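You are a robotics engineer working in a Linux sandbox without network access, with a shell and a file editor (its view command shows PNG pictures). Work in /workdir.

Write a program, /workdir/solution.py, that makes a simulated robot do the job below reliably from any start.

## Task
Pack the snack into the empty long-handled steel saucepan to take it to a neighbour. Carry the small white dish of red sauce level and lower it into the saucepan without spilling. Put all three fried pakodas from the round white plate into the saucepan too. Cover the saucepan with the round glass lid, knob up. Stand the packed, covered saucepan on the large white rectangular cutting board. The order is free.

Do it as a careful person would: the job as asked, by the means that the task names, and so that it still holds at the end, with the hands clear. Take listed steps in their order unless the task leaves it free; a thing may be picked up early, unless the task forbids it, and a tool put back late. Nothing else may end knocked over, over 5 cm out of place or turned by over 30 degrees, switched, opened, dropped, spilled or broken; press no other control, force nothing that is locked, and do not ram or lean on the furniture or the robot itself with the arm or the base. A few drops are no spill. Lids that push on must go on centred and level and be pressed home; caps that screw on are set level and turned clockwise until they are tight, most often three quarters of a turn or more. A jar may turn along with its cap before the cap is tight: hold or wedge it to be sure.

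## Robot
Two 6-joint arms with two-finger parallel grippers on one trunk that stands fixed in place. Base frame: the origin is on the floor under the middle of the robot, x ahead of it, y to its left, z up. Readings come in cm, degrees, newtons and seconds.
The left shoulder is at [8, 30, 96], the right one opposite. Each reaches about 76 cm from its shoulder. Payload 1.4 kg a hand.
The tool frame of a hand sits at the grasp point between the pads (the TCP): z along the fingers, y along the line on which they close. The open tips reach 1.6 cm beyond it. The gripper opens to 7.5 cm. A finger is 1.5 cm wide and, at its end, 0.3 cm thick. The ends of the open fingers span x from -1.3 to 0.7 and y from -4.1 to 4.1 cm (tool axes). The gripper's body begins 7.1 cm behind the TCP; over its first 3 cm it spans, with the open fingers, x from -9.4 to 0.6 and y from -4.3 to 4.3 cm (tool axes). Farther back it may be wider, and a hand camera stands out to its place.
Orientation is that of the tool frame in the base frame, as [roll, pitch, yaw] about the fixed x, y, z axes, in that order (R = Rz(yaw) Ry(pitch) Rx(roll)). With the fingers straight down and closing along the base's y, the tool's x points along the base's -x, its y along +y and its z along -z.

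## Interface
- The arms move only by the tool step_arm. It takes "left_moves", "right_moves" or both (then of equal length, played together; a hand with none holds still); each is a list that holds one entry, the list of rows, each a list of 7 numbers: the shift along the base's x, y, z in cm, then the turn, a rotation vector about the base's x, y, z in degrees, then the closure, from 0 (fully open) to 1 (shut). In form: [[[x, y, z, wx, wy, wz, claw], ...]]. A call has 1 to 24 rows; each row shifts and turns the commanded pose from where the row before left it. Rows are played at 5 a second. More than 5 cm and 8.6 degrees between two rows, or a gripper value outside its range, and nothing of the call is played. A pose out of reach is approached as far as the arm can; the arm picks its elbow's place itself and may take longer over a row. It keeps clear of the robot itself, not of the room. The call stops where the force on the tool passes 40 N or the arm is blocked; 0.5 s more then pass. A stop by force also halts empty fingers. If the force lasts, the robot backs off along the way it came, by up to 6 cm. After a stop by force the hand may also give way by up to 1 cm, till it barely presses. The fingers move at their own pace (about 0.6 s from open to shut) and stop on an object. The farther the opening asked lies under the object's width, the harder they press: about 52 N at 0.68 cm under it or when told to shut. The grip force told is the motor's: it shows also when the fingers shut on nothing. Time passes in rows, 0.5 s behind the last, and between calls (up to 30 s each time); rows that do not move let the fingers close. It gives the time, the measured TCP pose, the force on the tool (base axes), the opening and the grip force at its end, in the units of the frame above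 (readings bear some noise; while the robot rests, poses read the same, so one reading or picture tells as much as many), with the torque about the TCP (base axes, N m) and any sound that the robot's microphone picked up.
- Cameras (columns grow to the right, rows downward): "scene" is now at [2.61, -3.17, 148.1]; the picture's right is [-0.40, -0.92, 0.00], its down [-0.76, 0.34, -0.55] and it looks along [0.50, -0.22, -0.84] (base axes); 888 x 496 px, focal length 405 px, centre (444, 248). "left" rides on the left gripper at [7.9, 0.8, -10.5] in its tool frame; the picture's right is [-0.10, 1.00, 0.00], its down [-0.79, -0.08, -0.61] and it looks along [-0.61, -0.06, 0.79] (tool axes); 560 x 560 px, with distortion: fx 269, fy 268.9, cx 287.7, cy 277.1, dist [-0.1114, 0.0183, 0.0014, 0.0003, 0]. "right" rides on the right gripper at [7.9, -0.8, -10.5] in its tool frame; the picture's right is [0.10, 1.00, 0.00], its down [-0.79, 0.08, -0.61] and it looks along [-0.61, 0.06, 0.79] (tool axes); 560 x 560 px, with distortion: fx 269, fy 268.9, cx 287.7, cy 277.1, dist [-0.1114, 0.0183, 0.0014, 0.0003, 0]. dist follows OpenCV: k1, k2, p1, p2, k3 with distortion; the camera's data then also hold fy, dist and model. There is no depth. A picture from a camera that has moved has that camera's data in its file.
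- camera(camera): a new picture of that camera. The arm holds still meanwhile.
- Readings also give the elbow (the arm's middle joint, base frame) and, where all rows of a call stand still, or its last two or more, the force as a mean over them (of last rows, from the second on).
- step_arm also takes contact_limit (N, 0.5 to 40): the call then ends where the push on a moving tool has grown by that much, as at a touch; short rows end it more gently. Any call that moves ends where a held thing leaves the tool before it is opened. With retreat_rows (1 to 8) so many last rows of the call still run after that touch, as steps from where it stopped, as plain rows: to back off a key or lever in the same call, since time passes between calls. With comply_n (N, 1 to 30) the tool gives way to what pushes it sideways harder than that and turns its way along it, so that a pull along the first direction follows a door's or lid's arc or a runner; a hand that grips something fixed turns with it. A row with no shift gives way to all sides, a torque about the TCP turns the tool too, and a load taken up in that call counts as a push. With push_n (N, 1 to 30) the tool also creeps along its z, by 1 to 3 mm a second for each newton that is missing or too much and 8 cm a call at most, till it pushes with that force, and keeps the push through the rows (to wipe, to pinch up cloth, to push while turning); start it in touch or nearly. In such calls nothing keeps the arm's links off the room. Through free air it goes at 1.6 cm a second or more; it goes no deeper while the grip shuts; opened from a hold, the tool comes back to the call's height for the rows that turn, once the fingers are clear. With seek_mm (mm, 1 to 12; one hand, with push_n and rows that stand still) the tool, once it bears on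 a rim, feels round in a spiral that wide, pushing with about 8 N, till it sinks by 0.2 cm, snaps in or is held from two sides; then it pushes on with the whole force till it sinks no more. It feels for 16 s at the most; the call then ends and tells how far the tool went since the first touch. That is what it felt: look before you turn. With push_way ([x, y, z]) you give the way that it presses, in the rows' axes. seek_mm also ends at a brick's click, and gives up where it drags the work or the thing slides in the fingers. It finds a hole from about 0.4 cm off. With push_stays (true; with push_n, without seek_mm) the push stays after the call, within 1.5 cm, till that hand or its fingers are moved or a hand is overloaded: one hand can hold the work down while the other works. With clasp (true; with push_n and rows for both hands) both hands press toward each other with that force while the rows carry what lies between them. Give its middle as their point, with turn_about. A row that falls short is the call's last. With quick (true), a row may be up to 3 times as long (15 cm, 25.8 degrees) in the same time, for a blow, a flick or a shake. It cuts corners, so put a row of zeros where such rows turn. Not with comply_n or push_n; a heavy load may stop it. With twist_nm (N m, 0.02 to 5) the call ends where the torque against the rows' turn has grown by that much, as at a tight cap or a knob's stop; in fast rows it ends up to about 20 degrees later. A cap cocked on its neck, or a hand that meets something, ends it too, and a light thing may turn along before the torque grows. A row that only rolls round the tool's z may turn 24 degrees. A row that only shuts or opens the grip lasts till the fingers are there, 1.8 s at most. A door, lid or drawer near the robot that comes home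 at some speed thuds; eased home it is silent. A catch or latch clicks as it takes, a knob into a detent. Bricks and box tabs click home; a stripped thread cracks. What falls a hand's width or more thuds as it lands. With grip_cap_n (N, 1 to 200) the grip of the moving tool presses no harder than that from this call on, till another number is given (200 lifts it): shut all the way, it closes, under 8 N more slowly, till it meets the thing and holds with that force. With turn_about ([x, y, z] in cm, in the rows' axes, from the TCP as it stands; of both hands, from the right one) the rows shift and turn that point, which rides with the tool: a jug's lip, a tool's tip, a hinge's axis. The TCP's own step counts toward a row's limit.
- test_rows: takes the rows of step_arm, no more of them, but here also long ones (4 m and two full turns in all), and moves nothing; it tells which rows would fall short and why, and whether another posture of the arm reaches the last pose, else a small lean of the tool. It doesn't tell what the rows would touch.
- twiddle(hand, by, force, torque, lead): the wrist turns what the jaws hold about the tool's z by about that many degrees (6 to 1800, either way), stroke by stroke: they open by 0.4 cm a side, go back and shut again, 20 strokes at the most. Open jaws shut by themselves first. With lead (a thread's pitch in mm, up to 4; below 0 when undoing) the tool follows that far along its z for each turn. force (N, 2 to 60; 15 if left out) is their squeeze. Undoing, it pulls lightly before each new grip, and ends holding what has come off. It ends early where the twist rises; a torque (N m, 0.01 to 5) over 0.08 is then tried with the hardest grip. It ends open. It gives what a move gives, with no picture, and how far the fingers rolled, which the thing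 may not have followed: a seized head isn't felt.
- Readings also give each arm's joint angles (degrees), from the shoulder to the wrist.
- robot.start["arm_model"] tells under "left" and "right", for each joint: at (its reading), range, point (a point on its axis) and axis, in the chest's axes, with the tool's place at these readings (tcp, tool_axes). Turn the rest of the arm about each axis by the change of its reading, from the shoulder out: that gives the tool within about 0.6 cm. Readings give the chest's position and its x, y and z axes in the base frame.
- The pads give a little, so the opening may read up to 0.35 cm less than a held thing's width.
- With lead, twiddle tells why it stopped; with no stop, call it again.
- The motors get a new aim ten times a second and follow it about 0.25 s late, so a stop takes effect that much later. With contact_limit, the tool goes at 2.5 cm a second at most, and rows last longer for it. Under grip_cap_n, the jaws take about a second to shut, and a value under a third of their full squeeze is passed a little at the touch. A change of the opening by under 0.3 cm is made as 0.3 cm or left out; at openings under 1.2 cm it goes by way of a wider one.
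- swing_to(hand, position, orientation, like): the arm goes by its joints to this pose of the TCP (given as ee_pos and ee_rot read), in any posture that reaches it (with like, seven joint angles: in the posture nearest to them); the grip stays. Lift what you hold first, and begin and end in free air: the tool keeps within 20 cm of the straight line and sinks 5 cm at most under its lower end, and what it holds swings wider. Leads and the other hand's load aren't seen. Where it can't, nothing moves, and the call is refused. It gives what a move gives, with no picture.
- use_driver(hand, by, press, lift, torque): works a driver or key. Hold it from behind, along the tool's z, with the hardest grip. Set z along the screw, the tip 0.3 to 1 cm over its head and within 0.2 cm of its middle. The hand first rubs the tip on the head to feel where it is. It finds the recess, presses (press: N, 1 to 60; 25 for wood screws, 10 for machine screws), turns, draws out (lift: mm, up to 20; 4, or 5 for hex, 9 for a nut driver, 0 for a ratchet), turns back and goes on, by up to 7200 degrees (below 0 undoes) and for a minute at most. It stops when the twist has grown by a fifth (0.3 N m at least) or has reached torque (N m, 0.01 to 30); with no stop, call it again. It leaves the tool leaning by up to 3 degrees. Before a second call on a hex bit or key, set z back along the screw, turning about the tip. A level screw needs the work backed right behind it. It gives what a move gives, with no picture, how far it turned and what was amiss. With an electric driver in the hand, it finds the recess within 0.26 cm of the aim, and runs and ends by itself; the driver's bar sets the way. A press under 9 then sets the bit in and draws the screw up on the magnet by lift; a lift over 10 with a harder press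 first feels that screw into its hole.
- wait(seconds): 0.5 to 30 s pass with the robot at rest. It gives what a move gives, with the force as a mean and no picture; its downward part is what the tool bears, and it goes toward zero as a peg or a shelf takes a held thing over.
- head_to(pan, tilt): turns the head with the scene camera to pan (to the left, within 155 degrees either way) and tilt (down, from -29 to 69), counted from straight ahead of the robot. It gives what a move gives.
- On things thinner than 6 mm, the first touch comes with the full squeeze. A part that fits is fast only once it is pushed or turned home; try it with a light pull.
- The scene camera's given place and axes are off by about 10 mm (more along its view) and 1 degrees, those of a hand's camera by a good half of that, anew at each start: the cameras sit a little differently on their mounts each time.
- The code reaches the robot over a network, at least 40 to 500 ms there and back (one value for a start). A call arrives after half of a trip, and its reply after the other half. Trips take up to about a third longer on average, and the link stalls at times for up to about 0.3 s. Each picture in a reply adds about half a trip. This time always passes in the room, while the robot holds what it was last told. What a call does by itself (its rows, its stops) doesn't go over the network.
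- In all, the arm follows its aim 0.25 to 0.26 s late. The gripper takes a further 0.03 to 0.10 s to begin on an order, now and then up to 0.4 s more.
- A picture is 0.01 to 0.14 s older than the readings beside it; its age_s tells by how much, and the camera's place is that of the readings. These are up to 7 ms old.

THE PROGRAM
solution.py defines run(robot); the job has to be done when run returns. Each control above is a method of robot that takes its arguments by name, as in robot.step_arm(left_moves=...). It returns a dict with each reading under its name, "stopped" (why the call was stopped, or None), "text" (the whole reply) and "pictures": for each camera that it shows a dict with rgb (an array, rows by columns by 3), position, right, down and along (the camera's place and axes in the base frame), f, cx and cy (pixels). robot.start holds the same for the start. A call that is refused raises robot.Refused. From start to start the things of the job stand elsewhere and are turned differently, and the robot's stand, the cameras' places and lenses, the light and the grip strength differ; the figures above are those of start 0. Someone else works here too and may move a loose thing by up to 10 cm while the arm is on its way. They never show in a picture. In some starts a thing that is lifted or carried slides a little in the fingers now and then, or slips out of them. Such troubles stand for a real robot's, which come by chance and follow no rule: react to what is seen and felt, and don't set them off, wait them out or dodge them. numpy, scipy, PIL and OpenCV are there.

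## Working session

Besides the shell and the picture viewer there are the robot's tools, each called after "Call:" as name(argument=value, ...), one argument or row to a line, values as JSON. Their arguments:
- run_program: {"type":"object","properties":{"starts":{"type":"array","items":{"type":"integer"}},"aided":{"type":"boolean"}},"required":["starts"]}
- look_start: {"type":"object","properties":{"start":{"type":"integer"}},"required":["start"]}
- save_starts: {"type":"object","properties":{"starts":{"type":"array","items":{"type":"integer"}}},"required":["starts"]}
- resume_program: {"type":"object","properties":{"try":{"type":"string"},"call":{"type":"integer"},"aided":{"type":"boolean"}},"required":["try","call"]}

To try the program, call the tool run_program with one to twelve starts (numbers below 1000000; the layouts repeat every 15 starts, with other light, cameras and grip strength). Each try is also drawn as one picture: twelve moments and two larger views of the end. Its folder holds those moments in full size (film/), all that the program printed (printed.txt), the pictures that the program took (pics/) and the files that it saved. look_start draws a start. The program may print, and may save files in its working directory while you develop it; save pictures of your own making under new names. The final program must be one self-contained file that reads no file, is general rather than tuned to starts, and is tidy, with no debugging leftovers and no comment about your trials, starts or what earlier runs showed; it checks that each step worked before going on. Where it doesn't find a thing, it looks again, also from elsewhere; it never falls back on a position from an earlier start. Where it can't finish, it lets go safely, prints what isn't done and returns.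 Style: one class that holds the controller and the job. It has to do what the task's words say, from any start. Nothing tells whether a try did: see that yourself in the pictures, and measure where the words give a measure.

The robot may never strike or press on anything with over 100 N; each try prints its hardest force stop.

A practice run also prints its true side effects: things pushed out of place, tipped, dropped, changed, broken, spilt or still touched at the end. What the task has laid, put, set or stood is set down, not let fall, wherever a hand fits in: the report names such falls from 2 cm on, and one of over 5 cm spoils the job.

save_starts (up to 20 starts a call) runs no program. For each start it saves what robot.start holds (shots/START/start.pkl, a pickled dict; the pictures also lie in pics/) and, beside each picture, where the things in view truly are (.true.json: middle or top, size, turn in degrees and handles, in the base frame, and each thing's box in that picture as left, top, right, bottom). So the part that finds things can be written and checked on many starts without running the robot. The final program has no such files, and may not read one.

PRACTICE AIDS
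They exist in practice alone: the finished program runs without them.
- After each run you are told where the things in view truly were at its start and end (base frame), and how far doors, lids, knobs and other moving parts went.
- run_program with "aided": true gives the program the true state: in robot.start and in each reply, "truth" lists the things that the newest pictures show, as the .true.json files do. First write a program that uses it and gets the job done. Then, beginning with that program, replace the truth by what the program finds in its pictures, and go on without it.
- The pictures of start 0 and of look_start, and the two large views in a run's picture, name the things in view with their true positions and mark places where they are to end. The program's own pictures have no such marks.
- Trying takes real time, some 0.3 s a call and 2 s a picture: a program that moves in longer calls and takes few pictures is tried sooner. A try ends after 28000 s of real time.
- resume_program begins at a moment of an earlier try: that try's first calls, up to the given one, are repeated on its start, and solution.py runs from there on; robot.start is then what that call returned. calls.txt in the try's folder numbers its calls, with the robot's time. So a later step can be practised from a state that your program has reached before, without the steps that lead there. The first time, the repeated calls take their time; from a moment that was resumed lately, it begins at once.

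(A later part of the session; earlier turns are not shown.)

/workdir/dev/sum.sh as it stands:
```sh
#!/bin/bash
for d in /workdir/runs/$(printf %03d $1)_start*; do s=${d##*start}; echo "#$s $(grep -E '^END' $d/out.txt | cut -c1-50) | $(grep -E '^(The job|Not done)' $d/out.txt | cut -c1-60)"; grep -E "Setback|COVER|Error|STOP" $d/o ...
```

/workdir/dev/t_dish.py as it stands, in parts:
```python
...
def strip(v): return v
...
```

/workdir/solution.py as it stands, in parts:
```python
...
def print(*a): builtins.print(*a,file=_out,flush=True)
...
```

Call:
run_program(
  starts=[79,28,29,26,56,72,74,64,81,82,76,67],
  aided=true,
)

```text
start 79: the program ran to its end; ended at 344 s after 205 calls; force stops 0; side effects: none; picture: runs/032_start79/film.png
truly, at the start (base frame, cm): dip dish middle [57.0, -1.0, 88.5], turned -90.0 degrees; saucepan middle [50.3, -10.0, 91.9], turned 0.0 degrees; pakoda middle [44.0, 20.3, 88.9], turned -90.0 degrees; pakoda middle [44.0, 12.3, 88.8], turned -90.0 degrees; pakoda middle [50.5, 16.3, 88.9], turned -90.0 degrees; saucepan lid middle [39.6, -44.8, 89.9], turned 26.0 degrees; board top [67.0, -30.1, 88.1], turned -90.0 degrees; side plate middle [46.5, 16.3, 88.0], turned -90.0 degrees
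truly, at the end (base frame, cm): dip dish middle [58.8, 3.9, 88.5], turned -128.0 degrees; saucepan middle [50.3, -10.0, 91.9], turned 0.0 degrees; pakoda middle [44.0, 20.3, 88.9], turned -90.0 degrees; pakoda middle [44.0, 12.3, 88.8], turned -90.0 degrees; pakoda middle [50.5, 16.3, 88.9], turned -90.0 degrees; saucepan lid middle [39.6, -44.8, 89.9], turned 26.0 degrees; board top [67.0, -30.1, 88.1], turned -90.0 degrees; side plate middle [46.5, 16.3, 88.0], turned -90.0 degrees; kitchen scale tare button middle [78.4, -9.4, 88.9], slid to -0.0 (shut 0.0, open 0.2); bottle of washing-up liquid middle [84.0, 20.0, 99.4], turned -90.0 degrees; kitchen scale middle [87.0, -3.9, 87.9], turned -90.0 degrees; top drawer middle [55.2, -22.0, 75.2], slid to 0.0 (shut 0.0, open 47.5); lid middle [84.0, 20.0, 110.9], turned -90.0 degrees; plastic board middle [67.0, -30.1, 87.5], turned -90.0 degrees; second drawer middle [55.2, -22.0, 61.4], slid to 0.0 (shut 0.0, open 47.5)
truly, parts that move: kitchen scale tare button slides from 0 (shut) to 2 (open) mm: -0 at the start, -0 to -0 on the way, -0 at the end; top drawer slides from 0 (shut) to 475 (open) mm: 0 at the start, 0 to 0 on the way, 0 at the end; second drawer slides from 0 (shut) to 475 (open) mm: 0 at the start, 0 to 0 on the way, 0 at the end

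start 28: the program ran to its end; ended at 348 s after 179 calls; force stops 0; side effects: none; picture: runs/032_start28/film.png
truly, at the start (base frame, cm): dip dish middle [68.6, 12.2, 88.5], turned -48.0 degrees; saucepan middle [38.4, -2.9, 91.9], turned 176.0 degrees; pakoda middle [49.0, 30.3, 88.9], turned -90.0 degrees; pakoda middle [49.0, 22.3, 88.8], turned -90.0 degrees; pakoda middle [55.5, 26.3, 88.9], turned -90.0 degrees; saucepan lid middle [45.6, -38.3, 89.9], turned 161.0 degrees; board top [72.0, -20.1, 88.1], turned -90.0 degrees; side plate middle [51.5, 26.3, 88.0], turned -90.0 degrees; top drawer middle [60.2, -12.0, 75.2], slid to 0.0 (shut 0.0, open 47.5); plastic board middle [72.0, -20.1, 87.5], turned -90.0 degrees; second drawer middle [60.2, -12.0, 61.4], slid to 0.0 (shut 0.0, open 47.5)
truly, at the end (base frame, cm): dip dish middle [71.9, 17.6, 88.5], turned -75.0 degrees; saucepan middle [38.4, -2.9, 91.9], turned 176.0 degrees; pakoda middle [49.0, 30.3, 88.9], turned -90.0 degrees; pakoda middle [49.0, 22.3, 88.8], turned -90.0 degrees; pakoda middle [55.5, 26.3, 88.9], turned -90.0 degrees; saucepan lid middle [45.6, -38.3, 89.9], turned 161.0 degrees; board top [72.0, -20.1, 88.1], turned -90.0 degrees; side plate middle [51.5, 26.3, 88.0], turned -90.0 degrees; bottle of washing-up liquid middle [89.0, 30.0, 99.4], turned -90.0 degrees; kitchen scale tare button middle [83.4, 0.6, 88.9], slid to -0.0 (shut 0.0, open 0.2); kitchen scale middle [92.0, 6.1, 87.9], turned -90.0 degrees; lid middle [89.0, 30.0, 110.9], turned -90.0 degrees; top drawer middle [60.2, -12.0, 75.2], slid to 0.0 (shut 0.0, open 47.5); plastic board middle [72.0, -20.1, 87.5], turned -90.0 degrees; egg middle [96.5, -12.4, 89.8], turned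 150.0 degrees; egg bowl middle [98.0, -13.5, 90.4], turned -90.0 degrees
truly, parts that move: top drawer slides from 0 (shut) to 475 (open) mm: 0 at the start, 0 to 0 on the way, 0 at the end; second drawer slides from 0 (shut) to 475 (open) mm: 0 at the start, 0 to 0 on the way, 0 at the end; kitchen scale tare button slides from 0 (shut) to 2 (open) mm: -0 at the start, -0 to -0 on the way, -0 at the end; tap lever turns from 0 (shut) to 40 (open) degrees: 0 at the start, 0 to 0 on the way, 0 at the end

start 29: the program ran to its end; ended at 345 s after 207 calls; force stops 0; side effects: none; picture: runs/032_start29/film.png
truly, at the start (base frame, cm): dip dish middle [70.8, 15.4, 88.5], turned 86.0 degrees; saucepan middle [37.5, -2.9, 91.9], turned 150.0 degrees; pakoda middle [49.0, 30.3, 88.9], turned -90.0 degrees; pakoda middle [49.0, 22.3, 88.8], turned -90.0 degrees; pakoda middle [55.5, 26.3, 88.9], turned -90.0 degrees; saucepan lid middle [44.7, -33.7, 89.9], turned 84.0 degrees; board top [72.0, -20.1, 88.1], turned -90.0 degrees; side plate middle [51.5, 26.3, 88.0], turned -90.0 degrees; top drawer middle [60.2, -12.0, 75.2], slid to 0.0 (shut 0.0, open 47.5); plastic board middle [72.0, -20.1, 87.5], turned -90.0 degrees; second drawer middle [60.2, -12.0, 61.4], slid to 0.0 (shut 0.0, open 47.5)
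truly, at the end (base frame, cm): dip dish middle [70.4, 26.0, 88.5], turned 76.0 degrees; saucepan middle [37.5, -2.9, 91.9], turned 150.0 degrees; pakoda middle [49.0, 30.3, 88.9], turned -90.0 degrees; pakoda middle [49.0, 22.3, 88.8], turned -90.0 degrees; pakoda middle [55.5, 26.3, 88.9], turned -90.0 degrees; saucepan lid middle [44.7, -33.7, 89.9], turned 84.0 degrees; board top [72.0, -20.1, 88.1], turned -90.0 degrees; side plate middle [51.5, 26.3, 88.0], turned -90.0 degrees; bottle of washing-up liquid middle [89.0, 30.0, 99.4], turned -90.0 degrees; lid middle [89.0, 30.0, 110.9], turned -90.0 degrees; kitchen scale middle [92.0, 6.1, 87.9], turned -90.0 degrees; tap lever middle [91.0, 59.6, 94.2], turned to 0.0 degrees (shut 0.0, open 40.0)
truly, parts that move: top drawer slides from 0 (shut) to 475 (open) mm: 0 at the start, 0 to 0 on the way, 0 at the end; second drawer slides from 0 (shut) to 475 (open) mm: 0 at the start, 0 to 0 on the way, 0 at the end; kitchen scale tare button slides from 0 (shut) to 2 (open) mm: -0 at the start, -0 to -0 on the way, -0 at the end; tap lever turns from 0 (shut) to 40 (open) degrees: 0 at the start, 0 to 0 on the way, 0 at the end; tap spout turns from 0 (shut) to 60 (open) degrees: 0 at the start, 0 to 0 on the way, 0 at the end

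start 26: the program ran to its end; ended at 342 s after 176 calls; force stops 0; side effects: none; picture: runs/032_start26/film.png
truly, at the start (base frame, cm): dip dish middle [62.0, 14.0, 88.5], turned -90.0 degrees; saucepan middle [55.3, 5.0, 91.9], turned 0.0 degrees; pakoda middle [49.0, 35.3, 88.9], turned -90.0 degrees; pakoda middle [49.0, 27.3, 88.8], turned -90.0 degrees; pakoda middle [55.5, 31.3, 88.9], turned -90.0 degrees; saucepan lid middle [48.5, -41.4, 89.9], turned 2.0 degrees; board top [72.0, -15.1, 88.1], turned -90.0 degrees; side plate middle [51.5, 31.3, 88.0], turned -90.0 degrees; top drawer middle [60.2, -7.0, 75.2], slid to 0.0 (shut 0.0, open 47.5); plastic board middle [72.0, -15.1, 87.5], turned -90.0 degrees
truly, at the end (base frame, cm): dip dish middle [65.5, 19.3, 88.5], turned -109.0 degrees; saucepan middle [55.3, 5.0, 91.9], turned 0.0 degrees; pakoda middle [49.0, 35.3, 88.9], turned -90.0 degrees; pakoda middle [49.0, 27.3, 88.8], turned -90.0 degrees; pakoda middle [55.5, 31.3, 88.9], turned -90.0 degrees; saucepan lid middle [48.5, -41.4, 89.9], turned 2.0 degrees; board top [72.0, -15.1, 88.1], turned -90.0 degrees; side plate middle [51.5, 31.3, 88.0], turned -90.0 degrees; kitchen scale tare button middle [83.4, 5.6, 88.9], slid to -0.0 (shut 0.0, open 0.2); bottle of washing-up liquid middle [89.0, 35.0, 99.4], turned -90.0 degrees; kitchen scale middle [92.0, 11.1, 87.9], turned -90.0 degrees; lid middle [89.0, 35.0, 110.9], turned -90.0 degrees; top drawer middle [60.2, -7.0, 75.2], slid to 0.0 (shut 0.0, open 47.5); plastic board middle [72.0, -15.1, 87.5], turned -90.0 degrees; second drawer middle [60.2, -7.0, 61.4], slid to 0.0 (shut 0.0, open 47.5); egg middle [96.5, -7.4, 89.8], turned 150.0 degrees
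truly, parts that move: top drawer slides from 0 (shut) to 475 (open) mm: 0 at the start, 0 to 0 on the way, 0 at the end; kitchen scale tare button slides from 0 (shut) to 2 (open) mm: -0 at the start, -0 to -0 on the way, -0 at the end; second drawer slides from 0 (shut) to 475 (open) mm: 0 at the start, 0 to 0 on the way, 0 at the end

start 56: the program ran to its end; ended at 345 s after 159 calls; force stops 0; side effects: none; picture: runs/032_start56/film.png
truly, at the start (base frame, cm): dip dish middle [62.0, 14.0, 88.5], turned -90.0 degrees; saucepan middle [55.3, 5.0, 91.9], turned 0.0 degrees; pakoda middle [49.0, 35.3, 88.9], turned -90.0 degrees; pakoda middle [49.0, 27.3, 88.8], turned -90.0 degrees; pakoda middle [55.5, 31.3, 88.9], turned -90.0 degrees; saucepan lid middle [48.5, -41.4, 89.9], turned 2.0 degrees; board top [72.0, -15.1, 88.1], turned -90.0 degrees; side plate middle [51.5, 31.3, 88.0], turned -90.0 degrees; top drawer middle [60.2, -7.0, 75.2], slid to 0.0 (shut 0.0, open 47.5); plastic board middle [72.0, -15.1, 87.5], turned -90.0 degrees
truly, at the end (base frame, cm): dip dish middle [64.2, 18.6, 88.5], turned -128.0 degrees; saucepan middle [55.3, 5.0, 91.9], turned 0.0 degrees; pakoda middle [49.0, 35.3, 88.9], turned -90.0 degrees; pakoda middle [49.0, 27.3, 88.8], turned -90.0 degrees; pakoda middle [55.5, 31.3, 88.9], turned -90.0 degrees; saucepan lid middle [48.5, -41.4, 89.9], turned 2.0 degrees; board top [72.0, -15.1, 88.1], turned -90.0 degrees; side plate middle [51.5, 31.3, 88.0], turned -90.0 degrees; kitchen scale tare button middle [83.4, 5.6, 88.9], slid to -0.0 (shut 0.0, open 0.2); bottle of washing-up liquid middle [89.0, 35.0, 99.4], turned -90.0 degrees; kitchen scale middle [92.0, 11.1, 87.9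], turned -90.0 degrees; top drawer middle [60.2, -7.0, 75.2], slid to 0.0 (shut 0.0, open 47.5); lid middle [89.0, 35.0, 110.9], turned -90.0 degrees; plastic board middle [72.0, -15.1, 87.5], turned -90.0 degrees; second drawer middle [60.2, -7.0, 61.4], slid to 0.0 (shut 0.0, open 47.5); egg middle [96.5, -7.4, 89.8], turned 150.0 degrees
truly, parts that move: top drawer slides from 0 (shut) to 475 (open) mm: 0 at the start, 0 to 0 on the way, 0 at the end; kitchen scale tare button slides from 0 (shut) to 2 (open) mm: -0 at the start, -0 to -0 on the way, -0 at the end; second drawer slides from 0 (shut) to 475 (open) mm: 0 at the start, 0 to 0 on the way, 0 at the end

start 72: the program ran to its end; ended at 342 s after 187 calls; force stops 0; side effects: none; picture: runs/032_start72/film.png
truly, at the start (base frame, cm): dip dish middle [62.0, -1.0, 88.5], turned -90.0 degrees; saucepan middle [36.6, -10.0, 91.9], turned -168.0 degrees; pakoda middle [49.0, 20.3, 88.9], turned -90.0 degrees; pakoda middle [49.0, 12.3, 88.8], turned -90.0 degrees; pakoda middle [55.5, 16.3, 88.9], turned -90.0 degrees; saucepan lid middle [48.1, -43.3, 89.9], turned 175.0 degrees; board top [72.0, -30.1, 88.1], turned -90.0 degrees; side plate middle [51.5, 16.3, 88.0], turned -90.0 degrees; top drawer middle [60.2, -22.0, 75.2], slid to 0.0 (shut 0.0, open 47.5); second drawer middle [60.2, -22.0, 61.4], slid to 0.0 (shut 0.0, open 47.5); plastic board middle [72.0, -30.1, 87.5], turned -90.0 degrees
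truly, at the end (base frame, cm): dip dish middle [64.9, 4.1, 88.5], turned -137.0 degrees; saucepan middle [36.6, -10.0, 91.9], turned -168.0 degrees; pakoda middle [49.0, 20.3, 88.9], turned -90.0 degrees; pakoda middle [49.0, 12.3, 88.8], turned -90.0 degrees; pakoda middle [55.5, 16.3, 88.9], turned -90.0 degrees; saucepan lid middle [48.1, -43.3, 89.9], turned 175.0 degrees; board top [72.0, -30.1, 88.1], turned -90.0 degrees; side plate middle [51.5, 16.3, 88.0], turned -90.0 degrees; kitchen scale tare button middle [83.4, -9.4, 88.9], slid to -0.0 (shut 0.0, open 0.2); bottle of washing-up liquid middle [89.0, 20.0, 99.4], turned -90.0 degrees; kitchen scale middle [92.0, -3.9, 87.9], turned -90.0 degrees; top drawer middle [60.2, -22.0, 75.2], slid to 0.0 (shut 0.0, open 47.5); lid middle [89.0, 20.0, 110.9], turned -90.0 degrees; plastic board middle [72.0, -30.1, 87.5], turned -90.0 degrees; second drawer middle [60.2, -22.0, 61.4], slid to 0.0 (shut 0.0, open 47.5); egg middle [96.5, -22.4, 89.8], turned 150.0 degrees
truly, parts that move: top drawer slides from 0 (shut) to 475 (open) mm: 0 at the start, 0 to 0 on the way, 0 at the end; second drawer slides from 0 (shut) to 475 (open) mm: 0 at the start, 0 to 0 on the way, 0 at the end; kitchen scale tare button slides from 0 (shut) to 2 (open) mm: -0 at the start, -0 to -0 on the way, -0 at the end

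start 74: the program ran to its end; ended at 332 s after 180 calls; force stops 0; side effects: none; picture: runs/032_start74/film.png
truly, at the start (base frame, cm): dip dish middle [70.8, 15.4, 88.5], turned 86.0 degrees; saucepan middle [37.5, -2.9, 91.9], turned 150.0 degrees; pakoda middle [49.0, 30.3, 88.9], turned -90.0 degrees; pakoda middle [49.0, 22.3, 88.8], turned -90.0 degrees; pakoda middle [55.5, 26.3, 88.9], turned -90.0 degrees; saucepan lid middle [44.7, -33.7, 89.9], turned 84.0 degrees; board top [72.0, -20.1, 88.1], turned -90.0 degrees; side plate middle [51.5, 26.3, 88.0], turned -90.0 degrees; top drawer middle [60.2, -12.0, 75.2], slid to 0.0 (shut 0.0, open 47.5); plastic board middle [72.0, -20.1, 87.5], turned -90.0 degrees; second drawer middle [60.2, -12.0, 61.4], slid to 0.0 (shut 0.0, open 47.5)
truly, at the end (base frame, cm): dip dish middle [72.1, 23.5, 88.5], turned 75.0 degrees; saucepan middle [37.5, -2.9, 91.9], turned 150.0 degrees; pakoda middle [49.0, 30.3, 88.9], turned -90.0 degrees; pakoda middle [49.0, 22.3, 88.8], turned -90.0 degrees; pakoda middle [55.5, 26.3, 88.9], turned -90.0 degrees; saucepan lid middle [44.7, -33.7, 89.9], turned 84.0 degrees; board top [72.0, -20.1, 88.1], turned -90.0 degrees; side plate middle [51.5, 26.3, 88.0], turned -90.0 degrees; bottle of washing-up liquid middle [89.0, 30.0, 99.4], turned -90.0 degrees; lid middle [89.0, 30.0, 110.9], turned -90.0 degrees; kitchen scale middle [92.0, 6.1, 87.9], turned -90.0 degrees; tap lever middle [91.0, 59.6, 94.2], turned to 0.0 degrees (shut 0.0, open 40.0); top drawer middle [60.2, -12.0, 75.2], slid to 0.0 (shut 0.0, open 47.5)
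truly, parts that move: top drawer slides from 0 (shut) to 475 (open) mm: 0 at the start, 0 to 0 on the way, 0 at the end; second drawer slides from 0 (shut) to 475 (open) mm: 0 at the start, 0 to 0 on the way, 0 at the end; kitchen scale tare button slides from 0 (shut) to 2 (open) mm: -0 at the start, -0 to -0 on the way, -0 at the end; tap lever turns from 0 (shut) to 40 (open) degrees: 0 at the start, 0 to 0 on the way, 0 at the end; tap spout turns from 0 (shut) to 60 (open) degrees: 0 at the start, 0 to 0 on the way, 0 at the end

start 64: the program ran to its end; ended at 329 s after 185 calls; force stops 0; side effects: none; picture: runs/032_start64/film.png
truly, at the start (base frame, cm): dip dish middle [57.0, -1.0, 88.5], turned -90.0 degrees; saucepan middle [50.3, -10.0, 91.9], turned 0.0 degrees; pakoda middle [44.0, 20.3, 88.9], turned -90.0 degrees; pakoda middle [44.0, 12.3, 88.8], turned -90.0 degrees; pakoda middle [50.5, 16.3, 88.9], turned -90.0 degrees; saucepan lid middle [39.6, -44.8, 89.9], turned 26.0 degrees; board top [67.0, -30.1, 88.1], turned -90.0 degrees; side plate middle [46.5, 16.3, 88.0], turned -90.0 degrees
truly, at the end (base frame, cm): dip dish middle [60.2, 5.0, 88.5], turned -121.0 degrees; saucepan middle [50.3, -10.0, 91.9], turned 0.0 degrees; pakoda middle [44.0, 20.3, 88.9], turned -90.0 degrees; pakoda middle [44.0, 12.3, 88.8], turned -90.0 degrees; pakoda middle [50.5, 16.3, 88.9], turned -90.0 degrees; saucepan lid middle [39.6, -44.8, 89.9], turned 26.0 degrees; board top [67.0, -30.1, 88.1], turned -90.0 degrees; side plate middle [46.5, 16.3, 88.0], turned -90.0 degrees; kitchen scale tare button middle [78.4, -9.4, 88.9], slid to -0.0 (shut 0.0, open 0.2); bottle of washing-up liquid middle [84.0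, 20.0, 99.4], turned -90.0 degrees; kitchen scale middle [87.0, -3.9, 87.9], turned -90.0 degrees; lid middle [84.0, 20.0, 110.9], turned -90.0 degrees; top drawer middle [55.2, -22.0, 75.2], slid to 0.0 (shut 0.0, open 47.5); plastic board middle [67.0, -30.1, 87.5], turned -90.0 degrees; second drawer middle [55.2, -22.0, 61.4], slid to 0.0 (shut 0.0, open 47.5)
truly, parts that move: kitchen scale tare button slides from 0 (shut) to 2 (open) mm: -0 at the start, -0 to -0 on the way, -0 at the end; top drawer slides from 0 (shut) to 475 (open) mm: 0 at the start, 0 to 0 on the way, 0 at the end; second drawer slides from 0 (shut) to 475 (open) mm: 0 at the start, 0 to 0 on the way, 0 at the end

start 81: the program ran to its end; ended at 326 s after 188 calls; force stops 0; side effects: none; picture: runs/032_start81/film.png
truly, at the start (base frame, cm): dip dish middle [57.0, -1.0, 88.5], turned -90.0 degrees; saucepan middle [50.3, -10.0, 91.9], turned 0.0 degrees; pakoda middle [44.0, 20.3, 88.9], turned -90.0 degrees; pakoda middle [44.0, 12.3, 88.8], turned -90.0 degrees; pakoda middle [50.5, 16.3, 88.9], turned -90.0 degrees; saucepan lid middle [41.7, -55.3, 89.9], turned 13.0 degrees; board top [67.0, -30.1, 88.1], turned -90.0 degrees; side plate middle [46.5, 16.3, 88.0], turned -90.0 degrees; top drawer middle [55.2, -22.0, 75.2], slid to 0.0 (shut 0.0, open 47.5); plastic board middle [67.0, -30.1, 87.5], turned -90.0 degrees; second drawer middle [55.2, -22.0, 61.4], slid to 0.0 (shut 0.0, open 47.5)
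truly, at the end (base frame, cm): dip dish middle [61.0, 6.4, 88.5], turned -140.0 degrees; saucepan middle [50.3, -10.0, 91.9], turned 0.0 degrees; pakoda middle [44.0, 20.3, 88.9], turned -90.0 degrees; pakoda middle [44.0, 12.3, 88.8], turned -90.0 degrees; pakoda middle [50.5, 16.3, 88.9], turned -90.0 degrees; saucepan lid middle [41.7, -55.3, 89.9], turned 13.0 degrees; board top [67.0, -30.1, 88.1], turned -90.0 degrees; side plate middle [46.5, 16.3, 88.0], turned -90.0 degrees; bottle of washing-up liquid middle [84.0, 20.0, 99.4], turned -90.0 degrees; kitchen scale tare button middle [78.4, -9.4, 88.9], slid to -0.0 (shut 0.0, open 0.2); kitchen scale middle [87.0, -3.9, 87.9], turned -90.0 degrees; lid middle [84.0, 20.0, 110.9], turned -90.0 degrees; top drawer middle [55.2, -22.0, 75.2], slid to 0.0 (shut 0.0, open 47.5); plastic board middle [67.0, -30.1, 87.5], turned -90.0 degrees; second drawer middle [55.2, -22.0, 61.4], slid to 0.0 (shut 0.0, open 47.5)
truly, parts that move: top drawer slides from 0 (shut) to 475 (open) mm: 0 at the start, 0 to 0 on the way, 0 at the end; second drawer slides from 0 (shut) to 475 (open) mm: 0 at the start, 0 to 0 on the way, 0 at the end; kitchen scale tare button slides from 0 (shut) to 2 (open) mm: -0 at the start, -0 to -0 on the way, -0 at the end

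start 82: the program ran to its end; ended at 348 s after 176 calls; force stops 0; side effects: none; picture: runs/032_start82/film.png
truly, at the start (base frame, cm): dip dish middle [62.0, -1.0, 88.5], turned -90.0 degrees; saucepan middle [55.3, -10.0, 91.9], turned 0.0 degrees; pakoda middle [49.0, 20.3, 88.9], turned -90.0 degrees; pakoda middle [49.0, 12.3, 88.8], turned -90.0 degrees; pakoda middle [55.5, 16.3, 88.9], turned -90.0 degrees; saucepan lid middle [45.0, -50.6, 89.9], turned -109.0 degrees; board top [72.0, -30.1, 88.1], turned -90.0 degrees; side plate middle [51.5, 16.3, 88.0], turned -90.0 degrees; top drawer middle [60.2, -22.0, 75.2], slid to 0.0 (shut 0.0, open 47.5); second drawer middle [60.2, -22.0, 61.4], slid to 0.0 (shut 0.0, open 47.5); plastic board middle [72.0, -30.1, 87.5], turned -90.0 degrees
truly, at the end (base frame, cm): dip dish middle [65.4, 0.0, 88.5], turned -113.0 degrees; saucepan middle [55.3, -10.0, 91.9], turned 0.0 degrees; pakoda middle [49.0, 20.3, 88.9], turned -90.0 degrees; pakoda middle [49.0, 12.3, 88.8], turned -90.0 degrees; pakoda middle [55.5, 16.3, 88.9], turned -90.0 degrees; saucepan lid middle [45.0, -50.6, 89.9], turned -109.0 degrees; board top [72.0, -30.1, 88.1], turned -90.0 degrees; side plate middle [51.5, 16.3, 88.0], turned -90.0 degrees; kitchen scale tare button middle [83.4, -9.4, 88.9], slid to -0.0 (shut 0.0, open 0.2); kitchen scale middle [92.0, -3.9, 87.9], turned -90.0 degrees; top drawer middle [60.2, -22.0, 75.2], slid to 0.0 (shut 0.0, open 47.5); bottle of washing-up liquid middle [89.0, 20.0, 99.4], turned -90.0 degrees; plastic board middle [72.0, -30.1, 87.5], turned -90.0 degrees; lid middle [89.0, 20.0, 110.9], turned -90.0 degrees; second drawer middle [60.2, -22.0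, 61.4], slid to 0.0 (shut 0.0, open 47.5); egg middle [96.5, -22.4, 89.8], turned 150.0 degrees
truly, parts that move: top drawer slides from 0 (shut) to 475 (open) mm: 0 at the start, 0 to 0 on the way, 0 at the end; second drawer slides from 0 (shut) to 475 (open) mm: 0 at the start, 0 to 0 on the way, 0 at the end; kitchen scale tare button slides from 0 (shut) to 2 (open) mm: -0 at the start, -0 to -0 on the way, -0 at the end

start 76: the program ran to its end; ended at 344 s after 198 calls; force stops 0; side effects: none; picture: runs/032_start76/film.png
truly, at the start (base frame, cm): dip dish middle [62.0, -1.0, 88.5], turned -90.0 degrees; saucepan middle [37.7, -16.5, 91.9], turned -175.0 degrees; pakoda middle [49.0, 20.3, 88.9], turned -90.0 degrees; pakoda middle [49.0, 12.3, 88.8], turned -90.0 degrees; pakoda middle [55.5, 16.3, 88.9], turned -90.0 degrees; saucepan lid middle [44.5, -49.5, 89.9], turned 65.0 degrees; board top [72.0, -30.1, 88.1], turned -90.0 degrees; side plate middle [51.5, 16.3, 88.0], turned -90.0 degrees; top drawer middle [60.2, -22.0, 75.2], slid to 0.0 (shut 0.0, open 47.5); second drawer middle [60.2, -22.0, 61.4], slid to 0.0 (shut 0.0, open 47.5); plastic board middle [72.0, -30.1, 87.5], turned -90.0 degrees
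truly, at the end (base frame, cm): dip dish middle [65.7, 6.1, 88.5], turned -106.0 degrees; saucepan middle [37.7, -16.5, 91.9], turned -175.0 degrees; pakoda middle [49.0, 20.3, 88.9], turned -90.0 degrees; pakoda middle [49.0, 12.3, 88.8], turned -90.0 degrees; pakoda middle [55.5, 16.3, 88.9], turned -90.0 degrees; saucepan lid middle [44.5, -49.5, 89.9], turned 65.0 degrees; board top [72.0, -30.1, 88.1], turned -90.0 degrees; side plate middle [51.5, 16.3, 88.0], turned -90.0 degrees; kitchen scale tare button middle [83.4, -9.4, 88.9], slid to -0.0 (shut 0.0, open 0.2); bottle of washing-up liquid middle [89.0, 20.0, 99.4], turned -90.0 degrees; kitchen scale middle [92.0, -3.9, 87.9], turned -90.0 degrees; lid middle [89.0, 20.0, 110.9], turned -90.0 degrees; top drawer middle [60.2, -22.0, 75.2], slid to 0.0 (shut 0.0, open 47.5); plastic board middle [72.0, -30.1, 87.5], turned -90.0 degrees; second drawer middle [60.2, -22.0, 61.4], slid to 0.0 (shut 0.0, open 47.5)
truly, parts that move: top drawer slides from 0 (shut) to 475 (open) mm: 0 at the start, 0 to 0 on the way, 0 at the end; second drawer slides from 0 (shut) to 475 (open) mm: 0 at the start, 0 to 0 on the way, 0 at the end; kitchen scale tare button slides from 0 (shut) to 2 (open) mm: -0 at the start, -0 to -0 on the way, -0 at the end

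start 67: the program ran to its end; ended at 348 s after 181 calls; force stops 0; side effects: none; picture: runs/032_start67/film.png
truly, at the start (base frame, cm): dip dish middle [62.0, -1.0, 88.5], turned -90.0 degrees; saucepan middle [55.3, -10.0, 91.9], turned 0.0 degrees; pakoda middle [49.0, 20.3, 88.9], turned -90.0 degrees; pakoda middle [49.0, 12.3, 88.8], turned -90.0 degrees; pakoda middle [55.5, 16.3, 88.9], turned -90.0 degrees; saucepan lid middle [45.0, -50.6, 89.9], turned -109.0 degrees; board top [72.0, -30.1, 88.1], turned -90.0 degrees; side plate middle [51.5, 16.3, 88.0], turned -90.0 degrees; top drawer middle [60.2, -22.0, 75.2], slid to 0.0 (shut 0.0, open 47.5); second drawer middle [60.2, -22.0, 61.4], slid to 0.0 (shut 0.0, open 47.5); plastic board middle [72.0, -30.1, 87.5], turned -90.0 degrees
truly, at the end (base frame, cm): dip dish middle [65.9, 3.9, 88.5], turned -117.0 degrees; saucepan middle [55.3, -10.0, 91.9], turned 0.0 degrees; pakoda middle [49.0, 20.3, 88.9], turned -90.0 degrees; pakoda middle [49.0, 12.3, 88.8], turned -90.0 degrees; pakoda middle [55.5, 16.3, 88.9], turned -90.0 degrees; saucepan lid middle [45.0, -50.6, 89.9], turned -109.0 degrees; board top [72.0, -30.1, 88.1], turned -90.0 degrees; side plate middle [51.5, 16.3, 88.0], turned -90.0 degrees; kitchen scale tare button middle [83.4, -9.4, 88.9], slid to -0.0 (shut 0.0, open 0.2); bottle of washing-up liquid middle [89.0, 20.0, 99.4], turned -90.0 degrees; kitchen scale middle [92.0, -3.9, 87.9], turned -90.0 degrees; lid middle [89.0, 20.0, 110.9], turned -90.0 degrees; top drawer middle [60.2, -22.0, 75.2], slid to 0.0 (shut 0.0, open 47.5); plastic board middle [72.0, -30.1, 87.5], turned -90.0 degrees; second drawer middle [60.2, -22.0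, 61.4], slid to 0.0 (shut 0.0, open 47.5); egg middle [96.5, -22.4, 89.8], turned 150.0 degrees
truly, parts that move: top drawer slides from 0 (shut) to 475 (open) mm: 0 at the start, 0 to 0 on the way, 0 at the end; second drawer slides from 0 (shut) to 475 (open) mm: 0 at the start, 0 to 0 on the way, 0 at the end; kitchen scale tare button slides from 0 (shut) to 2 (open) mm: -0 at the start, -0 to -0 on the way, -0 at the end
```

```bash
cd /workdir; cp dev/final_030.py solution.py; python - <<'E'
import glob,re,collections
S=collections.defaultdict(list)
for d in sorted(glob.glob('runs/032_*')):
    out=[]
    for l in open(d+'/out.txt'):
        m=re.match(r'TRIAL F (\d+) grip (\S+) lean (\d+) gap (\S+) (\S+) tilt (\S+) yaw (\S+) rel (.*) t (\S+) (LOST)? *(.*)',l)
        if m:
            F,g,lean,g0,g1,tilt,yaw,rel,t,lost,st=m.groups()
            out.append(f"{F}:{'LOST@'+t if lost else tilt}{'*' if len(st)>2 and not lost else ''}");S[F].append((bool(lost),int(tilt),float(g0),float(g1),float(g)))
        elif l.startswith(('SB','GONE','NO TR','Trace')): out.append(l.strip()[:30])
    print(d[9:],'lean',lean,' '.join(out))
import numpy as np
for F,v in S.items():
    v=np.array(v,float);k=v[:,0]==0;print(F,len(v),'lost',v[:,0].sum(),'tilt',v[k,1].mean().round(1),np.percentile(v[k,1],[50,90,100]),'gap',v[k,2].mean().round(3),v[k,3].mean().round(3),'grip',v[k,4].mean().round(1),'gap of lost',v[~k,2])
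E
```

```text
start26 lean 33 60:5 25:6 60:6 25:7 60:8 25:6 60:6 25:7 60:1 25:5 60:5 25:6 60:4 25:7
start28 lean 51 60:6 25:7 60:6 25:4 60:4 25:6 60:1 25:4 60:5 25:4 60:6 25:LOST@1.7 60:7
start29 lean 39 60:5 25:LOST@4.3 60:7 25:7 60:7 25:7 60:7 25:4 60:8 25:LOST@4.2 60:7 25:10 60:7 25:9 60:7
start56 lean 33 25:8 60:7 25:6 60:8 25:6 60:5 25:5 60:5 25:6 60:7 25:8 60:4
start64 lean 33 25:7 60:7 25:7 60:8 25:7 60:5 25:5 60:5 25:5 60:6 25:7 60:6 25:7 60:7
start67 lean 42 60:4 25:1 60:4 25:5 60:4 25:5 60:5 25:5 60:3 25:6 60:6 25:6 60:7 25:3
start72 lean 45 60:4 25:5 60:4 25:5 60:5 25:7 60:6 25:LOST@4.2 60:5 25:5 60:6 25:7 60:6 25:6
start74 lean 48 25:7 60:6 25:7 60:7 25:6 60:6 25:6 60:7 25:7 60:7 25:LOST@4.4 60:6 25:11
start76 lean 45 25:6 60:5 25:6 60:6 25:7 60:7 25:7 60:5 25:5 60:5 25:5 60:6 25:8 60:8 25:6
start79 lean 31 25:5 60:8 25:7 60:5 25:6 60:4 25:9 60:5 25:5 60:5 25:LOST@2.1 60:4 25:8 60:LOST@3.6 25:4
start81 lean 33 25:6 60:7 25:6 60:5 25:5 60:5 25:5 60:5 25:6 60:5 25:7 60:6 25:6 60:5 25:5
start82 lean 42 25:6 60:8 25:7 60:6 25:5 60:5 25:6 60:5 25:8 60:7 25:6 60:6 25:15 60:5
60 83 lost 1.0 tilt 5.7 [6. 7. 8.] gap 0.325 0.296 grip 54.5 gap of lost [0.22]
25 85 lost 6.0 tilt 6.2 [ 6.  8. 15.] gap 0.375 0.349 grip 25.7 gap of lost [0.07 0.3  0.69 0.32 0.2  0.36]
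```

```bash
cd /workdir; for s in 79 29 72 74; do echo == $s; grep TRIAL runs/032_start$s/out.txt | sed 's/  */ /g; s/\[ /[/g; s/TRIAL //' | cut -c1-130; done
```

```text
== 79
F 25 grip 27.9 lean 33 gap 0.4 0.4 tilt 5 yaw -95.0 rel [-0.12 0.34 -0.42] t 11.2 []
F 60 grip 53.2 lean 33 gap 0.32 0.32 tilt 8 yaw -100.0 rel [-0.09 0.45 -0.29] t 10.9 []
F 25 grip 27.5 lean 33 gap 0.22 0.22 tilt 7 yaw -104.0 rel [-0.04 0.42 -0.34] t 10.9 []
F 60 grip 52.9 lean 33 gap 0.29 0.25 tilt 5 yaw -105.0 rel [0.13 0.34 -0.59] t 10.9 []
F 25 grip 27.1 lean 33 gap 0.29 0.29 tilt 6 yaw -106.0 rel [-0.01 0.37 -0.54] t 10.9 []
F 60 grip 53.4 lean 33 gap 0.32 0.29 tilt 4 yaw -108.0 rel [0.06 0.28 -0.34] t 11.1 []
F 25 grip 27.0 lean 33 gap 0.22 0.22 tilt 9 yaw -104.0 rel [0.24 0.42 -1.24] t 10.9 []
F 60 grip 52.8 lean 33 gap 0.36 0.32 tilt 5 yaw -109.0 rel [-0.05 0.47 0.03] t 11.2 []
F 25 grip 27.7 lean 33 gap 0.36 0.36 tilt 5 yaw -111.0 rel [0.04 0.3 -0.18] t 10.9 []
F 60 grip 53.2 lean 33 gap 0.32 0.32 tilt 5 yaw -112.0 rel [-0.19 0.42 -1.48] t 10.9 []
F 25 grip 40.8 lean 33 gap 0.36 0.0 tilt 0 yaw -112.0 rel [-0.37 0.6 -2.84] t 2.1 LOST ['stopped in row 5 (']
F 60 grip 53.3 lean 36 gap 0.32 0.32 tilt 4 yaw -117.0 rel [-0.12 0.31 -0.14] t 11.3 []
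F 25 grip 27.6 lean 36 gap 0.22 0.22 tilt 8 yaw -126.0 rel [-0.25 0.33 -0.79] t 10.9 []
F 60 grip 40.3 lean 36 gap 0.22 0.0 tilt 0 yaw -128.0 rel [-0.04 0.51 -3.21] t 3.6 LOST ['stopped in row 6 (']
F 25 grip 27.7 lean 31 gap 0.4 0.4 tilt 4 yaw -129.0 rel [-0.25 0.15 -0.66] t 11.0 []
== 29
F 60 grip 55.1 lean 51 gap 0.3 0.3 tilt 5 yaw 82.0 rel [-0.15 0.34 -0.28] t 11.3 []
F 25 grip 42.7 lean 51 gap 0.3 0.0 tilt 0 yaw 64.0 rel [-2.81 1.88 -5.15] t 4.3 LOST ['stopped in row 8 (']
F 60 grip 55.0 lean 39 gap 0.23 0.23 tilt 7 yaw 61.0 rel [-0.29 0.44 -0.53] t 11.1 []
F 25 grip 28.1 lean 39 gap 0.21 0.21 tilt 7 yaw 60.0 rel [0.09 0.43 -0.52] t 10.9 []
F 60 grip 55.0 lean 39 gap 0.21 0.16 tilt 7 yaw 59.0 rel [-0.06 0.41 -0.56] t 11.1 []
F 25 grip 28.5 lean 39 gap 0.21 0.21 tilt 7 yaw 60.0 rel [-0.04 0.49 -0.41] t 11.3 []
F 60 grip 55.6 lean 39 gap 0.18 0.16 tilt 7 yaw 59.0 rel [-0.38 0.32 -0.81] t 11.1 []
F 25 grip 23.8 lean 39 gap 0.74 0.71 tilt 4 yaw 59.0 rel [-0.28 0.41 0.54] t 11.4 []
F 60 grip 55.3 lean 39 gap 0.18 0.16 tilt 8 yaw 59.0 rel [-0.1 0.32 -1.41] t 10.9 []
F 25 grip 14.8 lean 39 gap 0.69 0.0 tilt 0 yaw 82.0 rel [-0.29 2.83 -4.95] t 4.2 LOST ['stopped in row 7 (']
F 60 grip 55.3 lean 39 gap 0.18 0.18 tilt 7 yaw 75.0 rel [-0.48 0.08 -0.82] t 11.1 []
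F 25 grip 26.6 lean 39 gap 0.21 0.21 tilt 10 yaw 75.0 rel [-0.2 0.34 -1.26] t 11.5 []
F 60 grip 55.2 lean 39 gap 0.23 0.21 tilt 7 yaw 76.0 rel [-0.02 0.45 -0.45] t 11.1 []
F 25 grip 27.4 lean 39 gap 0.21 0.21 tilt 9 yaw 75.0 rel [0.01 0.35 -1.2 ] t 10.9 []
F 60 grip 54.9 lean 39 gap 0.21 0.18 tilt 7 yaw 75.0 rel [-0.21 0.33 -0.68] t 10.9 []
== 72
F 60 grip 59.2 lean 45 gap 0.35 0.32 tilt 4 yaw -93.0 rel [0.09 0.31 -0.47] t 11.5 []
F 25 grip 24.4 lean 45 gap 0.42 0.42 tilt 5 yaw -96.0 rel [-0.19 0.49 -0.43] t 11.3 []
F 60 grip 59.4 lean 45 gap 0.38 0.35 tilt 4 yaw -97.0 rel [-0.03 0.37 -0.69] t 11.2 []
F 25 grip 24.2 lean 45 gap 0.45 0.45 tilt 5 yaw -100.0 rel [-0.1 0.46 -0.48] t 11.2 []
F 60 grip 58.9 lean 45 gap 0.35 0.35 tilt 5 yaw -102.0 rel [-0.13 0.4 -0.77] t 11.3 []
F 25 grip 23.2 lean 45 gap 0.42 0.42 tilt 7 yaw -105.0 rel [-0.14 0.55 -0.5 ] t 11.6 []
F 60 grip 59.4 lean 45 gap 0.35 0.24 tilt 6 yaw -111.0 rel [-0.11 0.48 -0.59] t 11.1 []
F 25 grip 45.3 lean 45 gap 0.32 0.0 tilt 0 yaw -116.0 rel [-0.24 0.05 -3.36] t 4.2 LOST ['stopped in row 6 (']
F 60 grip 59.1 lean 45 gap 0.42 0.38 tilt 5 yaw -110.0 rel [-0.33 0.44 -0.76] t 11.5 []
F 25 grip 24.7 lean 45 gap 0.42 0.42 tilt 5 yaw -111.0 rel [-0.18 0.36 -0.92] t 11.4 []
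F 60 grip 59.4 lean 45 gap 0.35 0.35 tilt 6 yaw -120.0 rel [-0.19 0.43 -0.71] t 11.3 []
F 25 grip 24.3 lean 45 gap 0.63 0.21 tilt 7 yaw -123.0 rel [-0. 0.53 -1.05] t 11.4 []
F 60 grip 59.0 lean 45 gap 0.38 0.38 tilt 6 yaw -134.0 rel [-0.44 0.51 -0.63] t 11.1 []
F 25 grip 24.9 lean 45 gap 0.45 0.45 tilt 6 yaw -137.0 rel [-0.38 0.52 -0.68] t 11.2 []
== 74
F 25 grip 28.0 lean 48 gap 0.2 0.2 tilt 7 yaw 84.0 rel [-0.24 0.51 -0.59] t 11.9 []
F 60 grip 54.9 lean 48 gap 0.2 0.18 tilt 6 yaw 84.0 rel [-0.01 0.58 -0.6 ] t 11.3 []
F 25 grip 28.4 lean 48 gap 0.2 0.2 tilt 7 yaw 84.0 rel [-0.12 0.57 -0.58] t 11.2 []
F 60 grip 55.0 lean 48 gap 0.2 0.16 tilt 7 yaw 83.0 rel [-0.12 0.53 -0.68] t 11.3 []
F 25 grip 27.9 lean 48 gap 0.38 0.38 tilt 6 yaw 78.0 rel [-0.39 0.56 0. ] t 11.4 []
F 60 grip 55.4 lean 48 gap 0.23 0.23 tilt 6 yaw 81.0 rel [0.07 0.47 -0.65] t 11.2 []
F 25 grip 27.7 lean 48 gap 0.31 0.31 tilt 6 yaw 80.0 rel [-0.1 0.55 -0.37] t 11.4 []
F 60 grip 54.8 lean 48 gap 0.22 0.22 tilt 7 yaw 82.0 rel [-0.01 0.53 -0.69] t 11.3 []
F 25 grip 27.8 lean 48 gap 0.23 0.22 tilt 7 yaw 83.0 rel [-0.22 0.58 -0.54] t 11.3 []
F 60 grip 55.0 lean 48 gap 0.18 0.16 tilt 7 yaw 83.0 rel [-0.74 0.47 -1.28] t 11.6 []
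F 25 grip 42.3 lean 48 gap 0.2 0.0 tilt 0 yaw 75.0 rel [0.03 -0.06 -4.21] t 4.4 LOST ['stopped in row 6 (']
F 60 grip 55.4 lean 48 gap 0.25 0.25 tilt 6 yaw 75.0 rel [-0.2 0.47 -0.41] t 11.6 []
F 25 grip 27.8 lean 48 gap 0.2 0.2 tilt 11 yaw 73.0 rel [-0.25 0.52 -1.33] t 11.2 []
```

```bash
cd /workdir; python - <<'E'
import glob,re
for d in sorted(glob.glob('runs/032_*')):
    out=[]
    for l in open(d+'/out.txt'):
        m=re.match(r'TRIAL F (\d+) grip (\S+) lean (\d+) gap (\S+) (\S+) tilt (\S+) yaw (\S+) rel \[(.*)\] t (\S+) (LOST)? *(.*)',l)
        if m:
            F,g,lean,g0,g1,tilt,yaw,rel,t,lost,st=m.groups()
            out.append(f"{'H' if F=='60' else 'l'}{'LOST' if lost else '%+.1f'%float(rel.split()[2])}")
    print(d[9:],' '.join(out))
E
grep -n "def fingertip_rise" -A12 solution.py; grep -n "def thing_points" -A22 solution.py
```

```text
start26 H-0.5 l-0.4 H-0.8 l-0.2 H-0.6 l-0.8 H-0.4 l-0.8 H+0.2 l-0.5 H-0.4 l-0.6 H-0.9 l-0.8
start28 H-0.6 l-0.8 H-0.3 l-0.2 H-0.5 l-0.9 H+0.5 l-0.5 H-0.2 l-1.0 H-0.3 lLOST H-0.7
start29 H-0.3 lLOST H-0.5 l-0.5 H-0.6 l-0.4 H-0.8 l+0.5 H-1.4 lLOST H-0.8 l-1.3 H-0.5 l-1.2 H-0.7
start56 l-0.7 H-0.7 l-0.4 H-1.2 l-0.3 H-0.3 l-0.3 H-0.4 l-0.7 H-0.7 l-0.8 H-0.4
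start64 l-0.6 H-0.9 l-0.6 H-0.8 l-0.7 H-0.6 l-0.6 H-0.4 l-0.5 H-0.6 l-0.7 H-0.5 l-0.8 H-0.5
start67 H-0.3 l+0.1 H-0.5 l-0.2 H-0.4 l-0.4 H-0.4 l-0.3 H-0.3 l-0.3 H-0.9 l-0.2 H-1.9 l-0.4
start72 H-0.5 l-0.4 H-0.7 l-0.5 H-0.8 l-0.5 H-0.6 lLOST H-0.8 l-0.9 H-0.7 l-1.1 H-0.6 l-0.7
start74 l-0.6 H-0.6 l-0.6 H-0.7 l+0.0 H-0.7 l-0.4 H-0.7 l-0.5 H-1.3 lLOST H-0.4 l-1.3
start76 l-0.5 H-0.4 l-0.6 H-0.5 l-0.5 H-0.5 l-0.5 H-0.4 l-0.6 H-0.4 l-0.7 H-0.4 l-1.2 H+0.0 l-0.8
start79 l-0.4 H-0.3 l-0.3 H-0.6 l-0.5 H-0.3 l-1.2 H+0.0 l-0.2 H-1.5 lLOST H-0.1 l-0.8 HLOST l-0.7
start81 l-0.7 H-0.7 l-0.5 H-0.5 l-0.5 H-0.6 l-0.9 H-0.5 l-0.6 H-0.7 l-0.8 H-0.7 l-0.5 H-0.7 l-0.8
start82 l-0.5 H-1.5 l-0.5 H-0.6 l-0.3 H-0.3 l-0.5 H-1.0 l-1.5 H-1.5 l-2.0 H-1.7 l-1.9 H-0.4
321:def fingertip_rise(points, rots, margin):
322-    """How much higher than usual a hand must be at a pakoda to keep a margin over the floor."""
323-    return np.maximum(margin - PAKODA_MIDDLE - ((points - PAKODA_IN_HAND) @ rots[:, 2].T).min(axis=0), 0)
324-
325-
326-def thing_points(name, handle=0.0):
327-    """Points on the outside of a thing, from the middle of its rim or, for a pakoda, from its own."""
328-    if name == "pakoda":
329-        return np.vstack([circle(PAKODA_RADIUS, 12), -PAKODA_MIDDLE * UP])
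330-    radius, height = RIMS[name]
331-    points = np.vstack([circle(radius, 24), circle(DISH_FOOT if name == "dish" else 8.2, 24) - height * UP])
332-    if name == "dish":
333-        points = np.vstack([points, circle(DISH_BELLY, 24) - (height - PAKODA_MIDDLE) * UP, -height * UP])
326:def thing_points(name, handle=0.0):
327-    """Points on the outside of a thing, from the middle of its rim or, for a pakoda, from its own."""
328-    if name == "pakoda":
329-        return np.vstack([circle(PAKODA_RADIUS, 12), -PAKODA_MIDDLE * UP])
330-    radius, height = RIMS[name]
331-    points = np.vstack([circle(radius, 24), circle(DISH_FOOT if name == "dish" else 8.2, 24) - height * UP])
332-    if name == "dish":
333-        points = np.vstack([points, circle(DISH_BELLY, 24) - (height - PAKODA_MIDDLE) * UP, -height * UP])
334-    if name == "pan":
335-        points = np.vstack([points, np.outer(spaced(11, HANDLE_END, 2), heading(handle)) - 1.5 * UP])
336-    return points
337-
338-
339-def upright(middle, radius, top, hollow=-np.inf, end=None):
340-    """An obstacle that stands on the counter: a disc, a ring, or a bar from its middle to an end."""
341-    return SimpleNamespace(middle=middle[:2], radius=radius, top=top, hollow=hollow,
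342-                           run=None if end is None else (end - middle)[:2])
343-
344-
345-def clearance(points, obstacles, enough=3.5):
346-    """The least distance of a body's points from the obstacles; negative where they overlap."""
347-    def radial(x, y):
348-        x, y = x - float(thing.middle[0]), y - float(thing.middle[1])
```

```bash
cd /workdir; ls runs/032_start82/pics/*.png | sed 's/.*\///' | tr '\n' ' '; echo; grep TRIAL runs/032_start82/out.txt | sed 's/  */ /g; s/\[ /[/g; s/TRIAL //' | cut -c1-130; python - <<'E'
import glob,cv2,numpy as np
fs=sorted(glob.glob('runs/032_start82/pics/*_left.png'))[-28::2]
ims=[]
for f in fs:
    im=cv2.imread(f)[::-1,::-1][230:420,150:420];im=cv2.resize(im,(378,266),interpolation=cv2.INTER_CUBIC).copy();cv2.putText(im,f[-12:-9],(5,16),0,.5,(0,255,255),1);ims.append(im)
while len(ims)%4: ims.append(ims[0]*0)
cv2.imwrite('pics/v.png',np.vstack([np.hstack(ims[i:i+4]) for i in range(0,len(ims),4)]))
E
```

```text
000_left.png 000_right.png 000_scene.png 004_left.png 005_right.png 007_left.png 008_right.png 011_left.png 012_right.png 014_left.png 015_right.png 019_scene.png 022_left.png 024_left.png 027_left.png 031_left.png 036_left.png 041_left.png 045_left.png 057_left.png 061_left.png 071_left.png 074_left.png 082_left.png 086_left.png 097_left.png 101_left.png 109_left.png 113_left.png 120_left.png 123_left.png 131_left.png 134_left.png 142_left.png 146_left.png 154_left.png 157_left.png 168_left.png 171_left.png 180_left.png 183_left.png 193_left.png 197_left.png 205_left.png 208_left.png 
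F 25 grip 24.1 lean 42 gap 0.41 0.41 tilt 6 yaw -95.0 rel [-0.23 0.17 -0.5 ] t 12.0 []
F 60 grip 57.8 lean 42 gap 0.17 0.17 tilt 8 yaw -103.0 rel [-0.59 0.12 -1.5 ] t 11.3 []
F 25 grip 23.6 lean 42 gap 0.27 0.27 tilt 7 yaw -103.0 rel [-0.17 0.22 -0.52] t 11.5 []
F 60 grip 58.3 lean 42 gap 0.27 0.24 tilt 6 yaw -104.0 rel [-0.23 0.14 -0.58] t 11.8 []
F 25 grip 24.5 lean 42 gap 0.37 0.37 tilt 5 yaw -109.0 rel [-0.17 0.15 -0.28] t 11.5 []
F 60 grip 57.8 lean 42 gap 0.41 0.41 tilt 5 yaw -113.0 rel [-0.16 0.18 -0.34] t 11.5 []
F 25 grip 24.4 lean 42 gap 0.41 0.41 tilt 6 yaw -114.0 rel [-0.14 0.15 -0.53] t 11.7 []
F 60 grip 58.3 lean 42 gap 0.37 0.27 tilt 5 yaw -114.0 rel [-0.17 -0.09 -0.98] t 11.7 []
F 25 grip 21.7 lean 42 gap 0.44 0.24 tilt 8 yaw -103.0 rel [0.38 0.16 -1.52] t 12.1 []
F 60 grip 57.8 lean 42 gap 0.34 0.2 tilt 7 yaw -102.0 rel [-0.78 0.5 -1.51] t 11.8 []
F 25 grip 22.7 lean 42 gap 0.31 0.31 tilt 6 yaw -103.0 rel [-1.18 0.71 -2. ] t 11.5 []
F 60 grip 58.2 lean 42 gap 0.34 0.24 tilt 6 yaw -102.0 rel [-1.09 0.64 -1.69] t 11.5 []
F 25 grip 29.2 lean 42 gap 1.05 0.99 tilt 15 yaw -109.0 rel [-1.38 0.93 -1.94] t 11.6 []
F 60 grip 57.5 lean 42 gap 0.41 0.41 tilt 5 yaw -113.0 rel [-0.84 0.56 -0.36] t 12.1 []
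```

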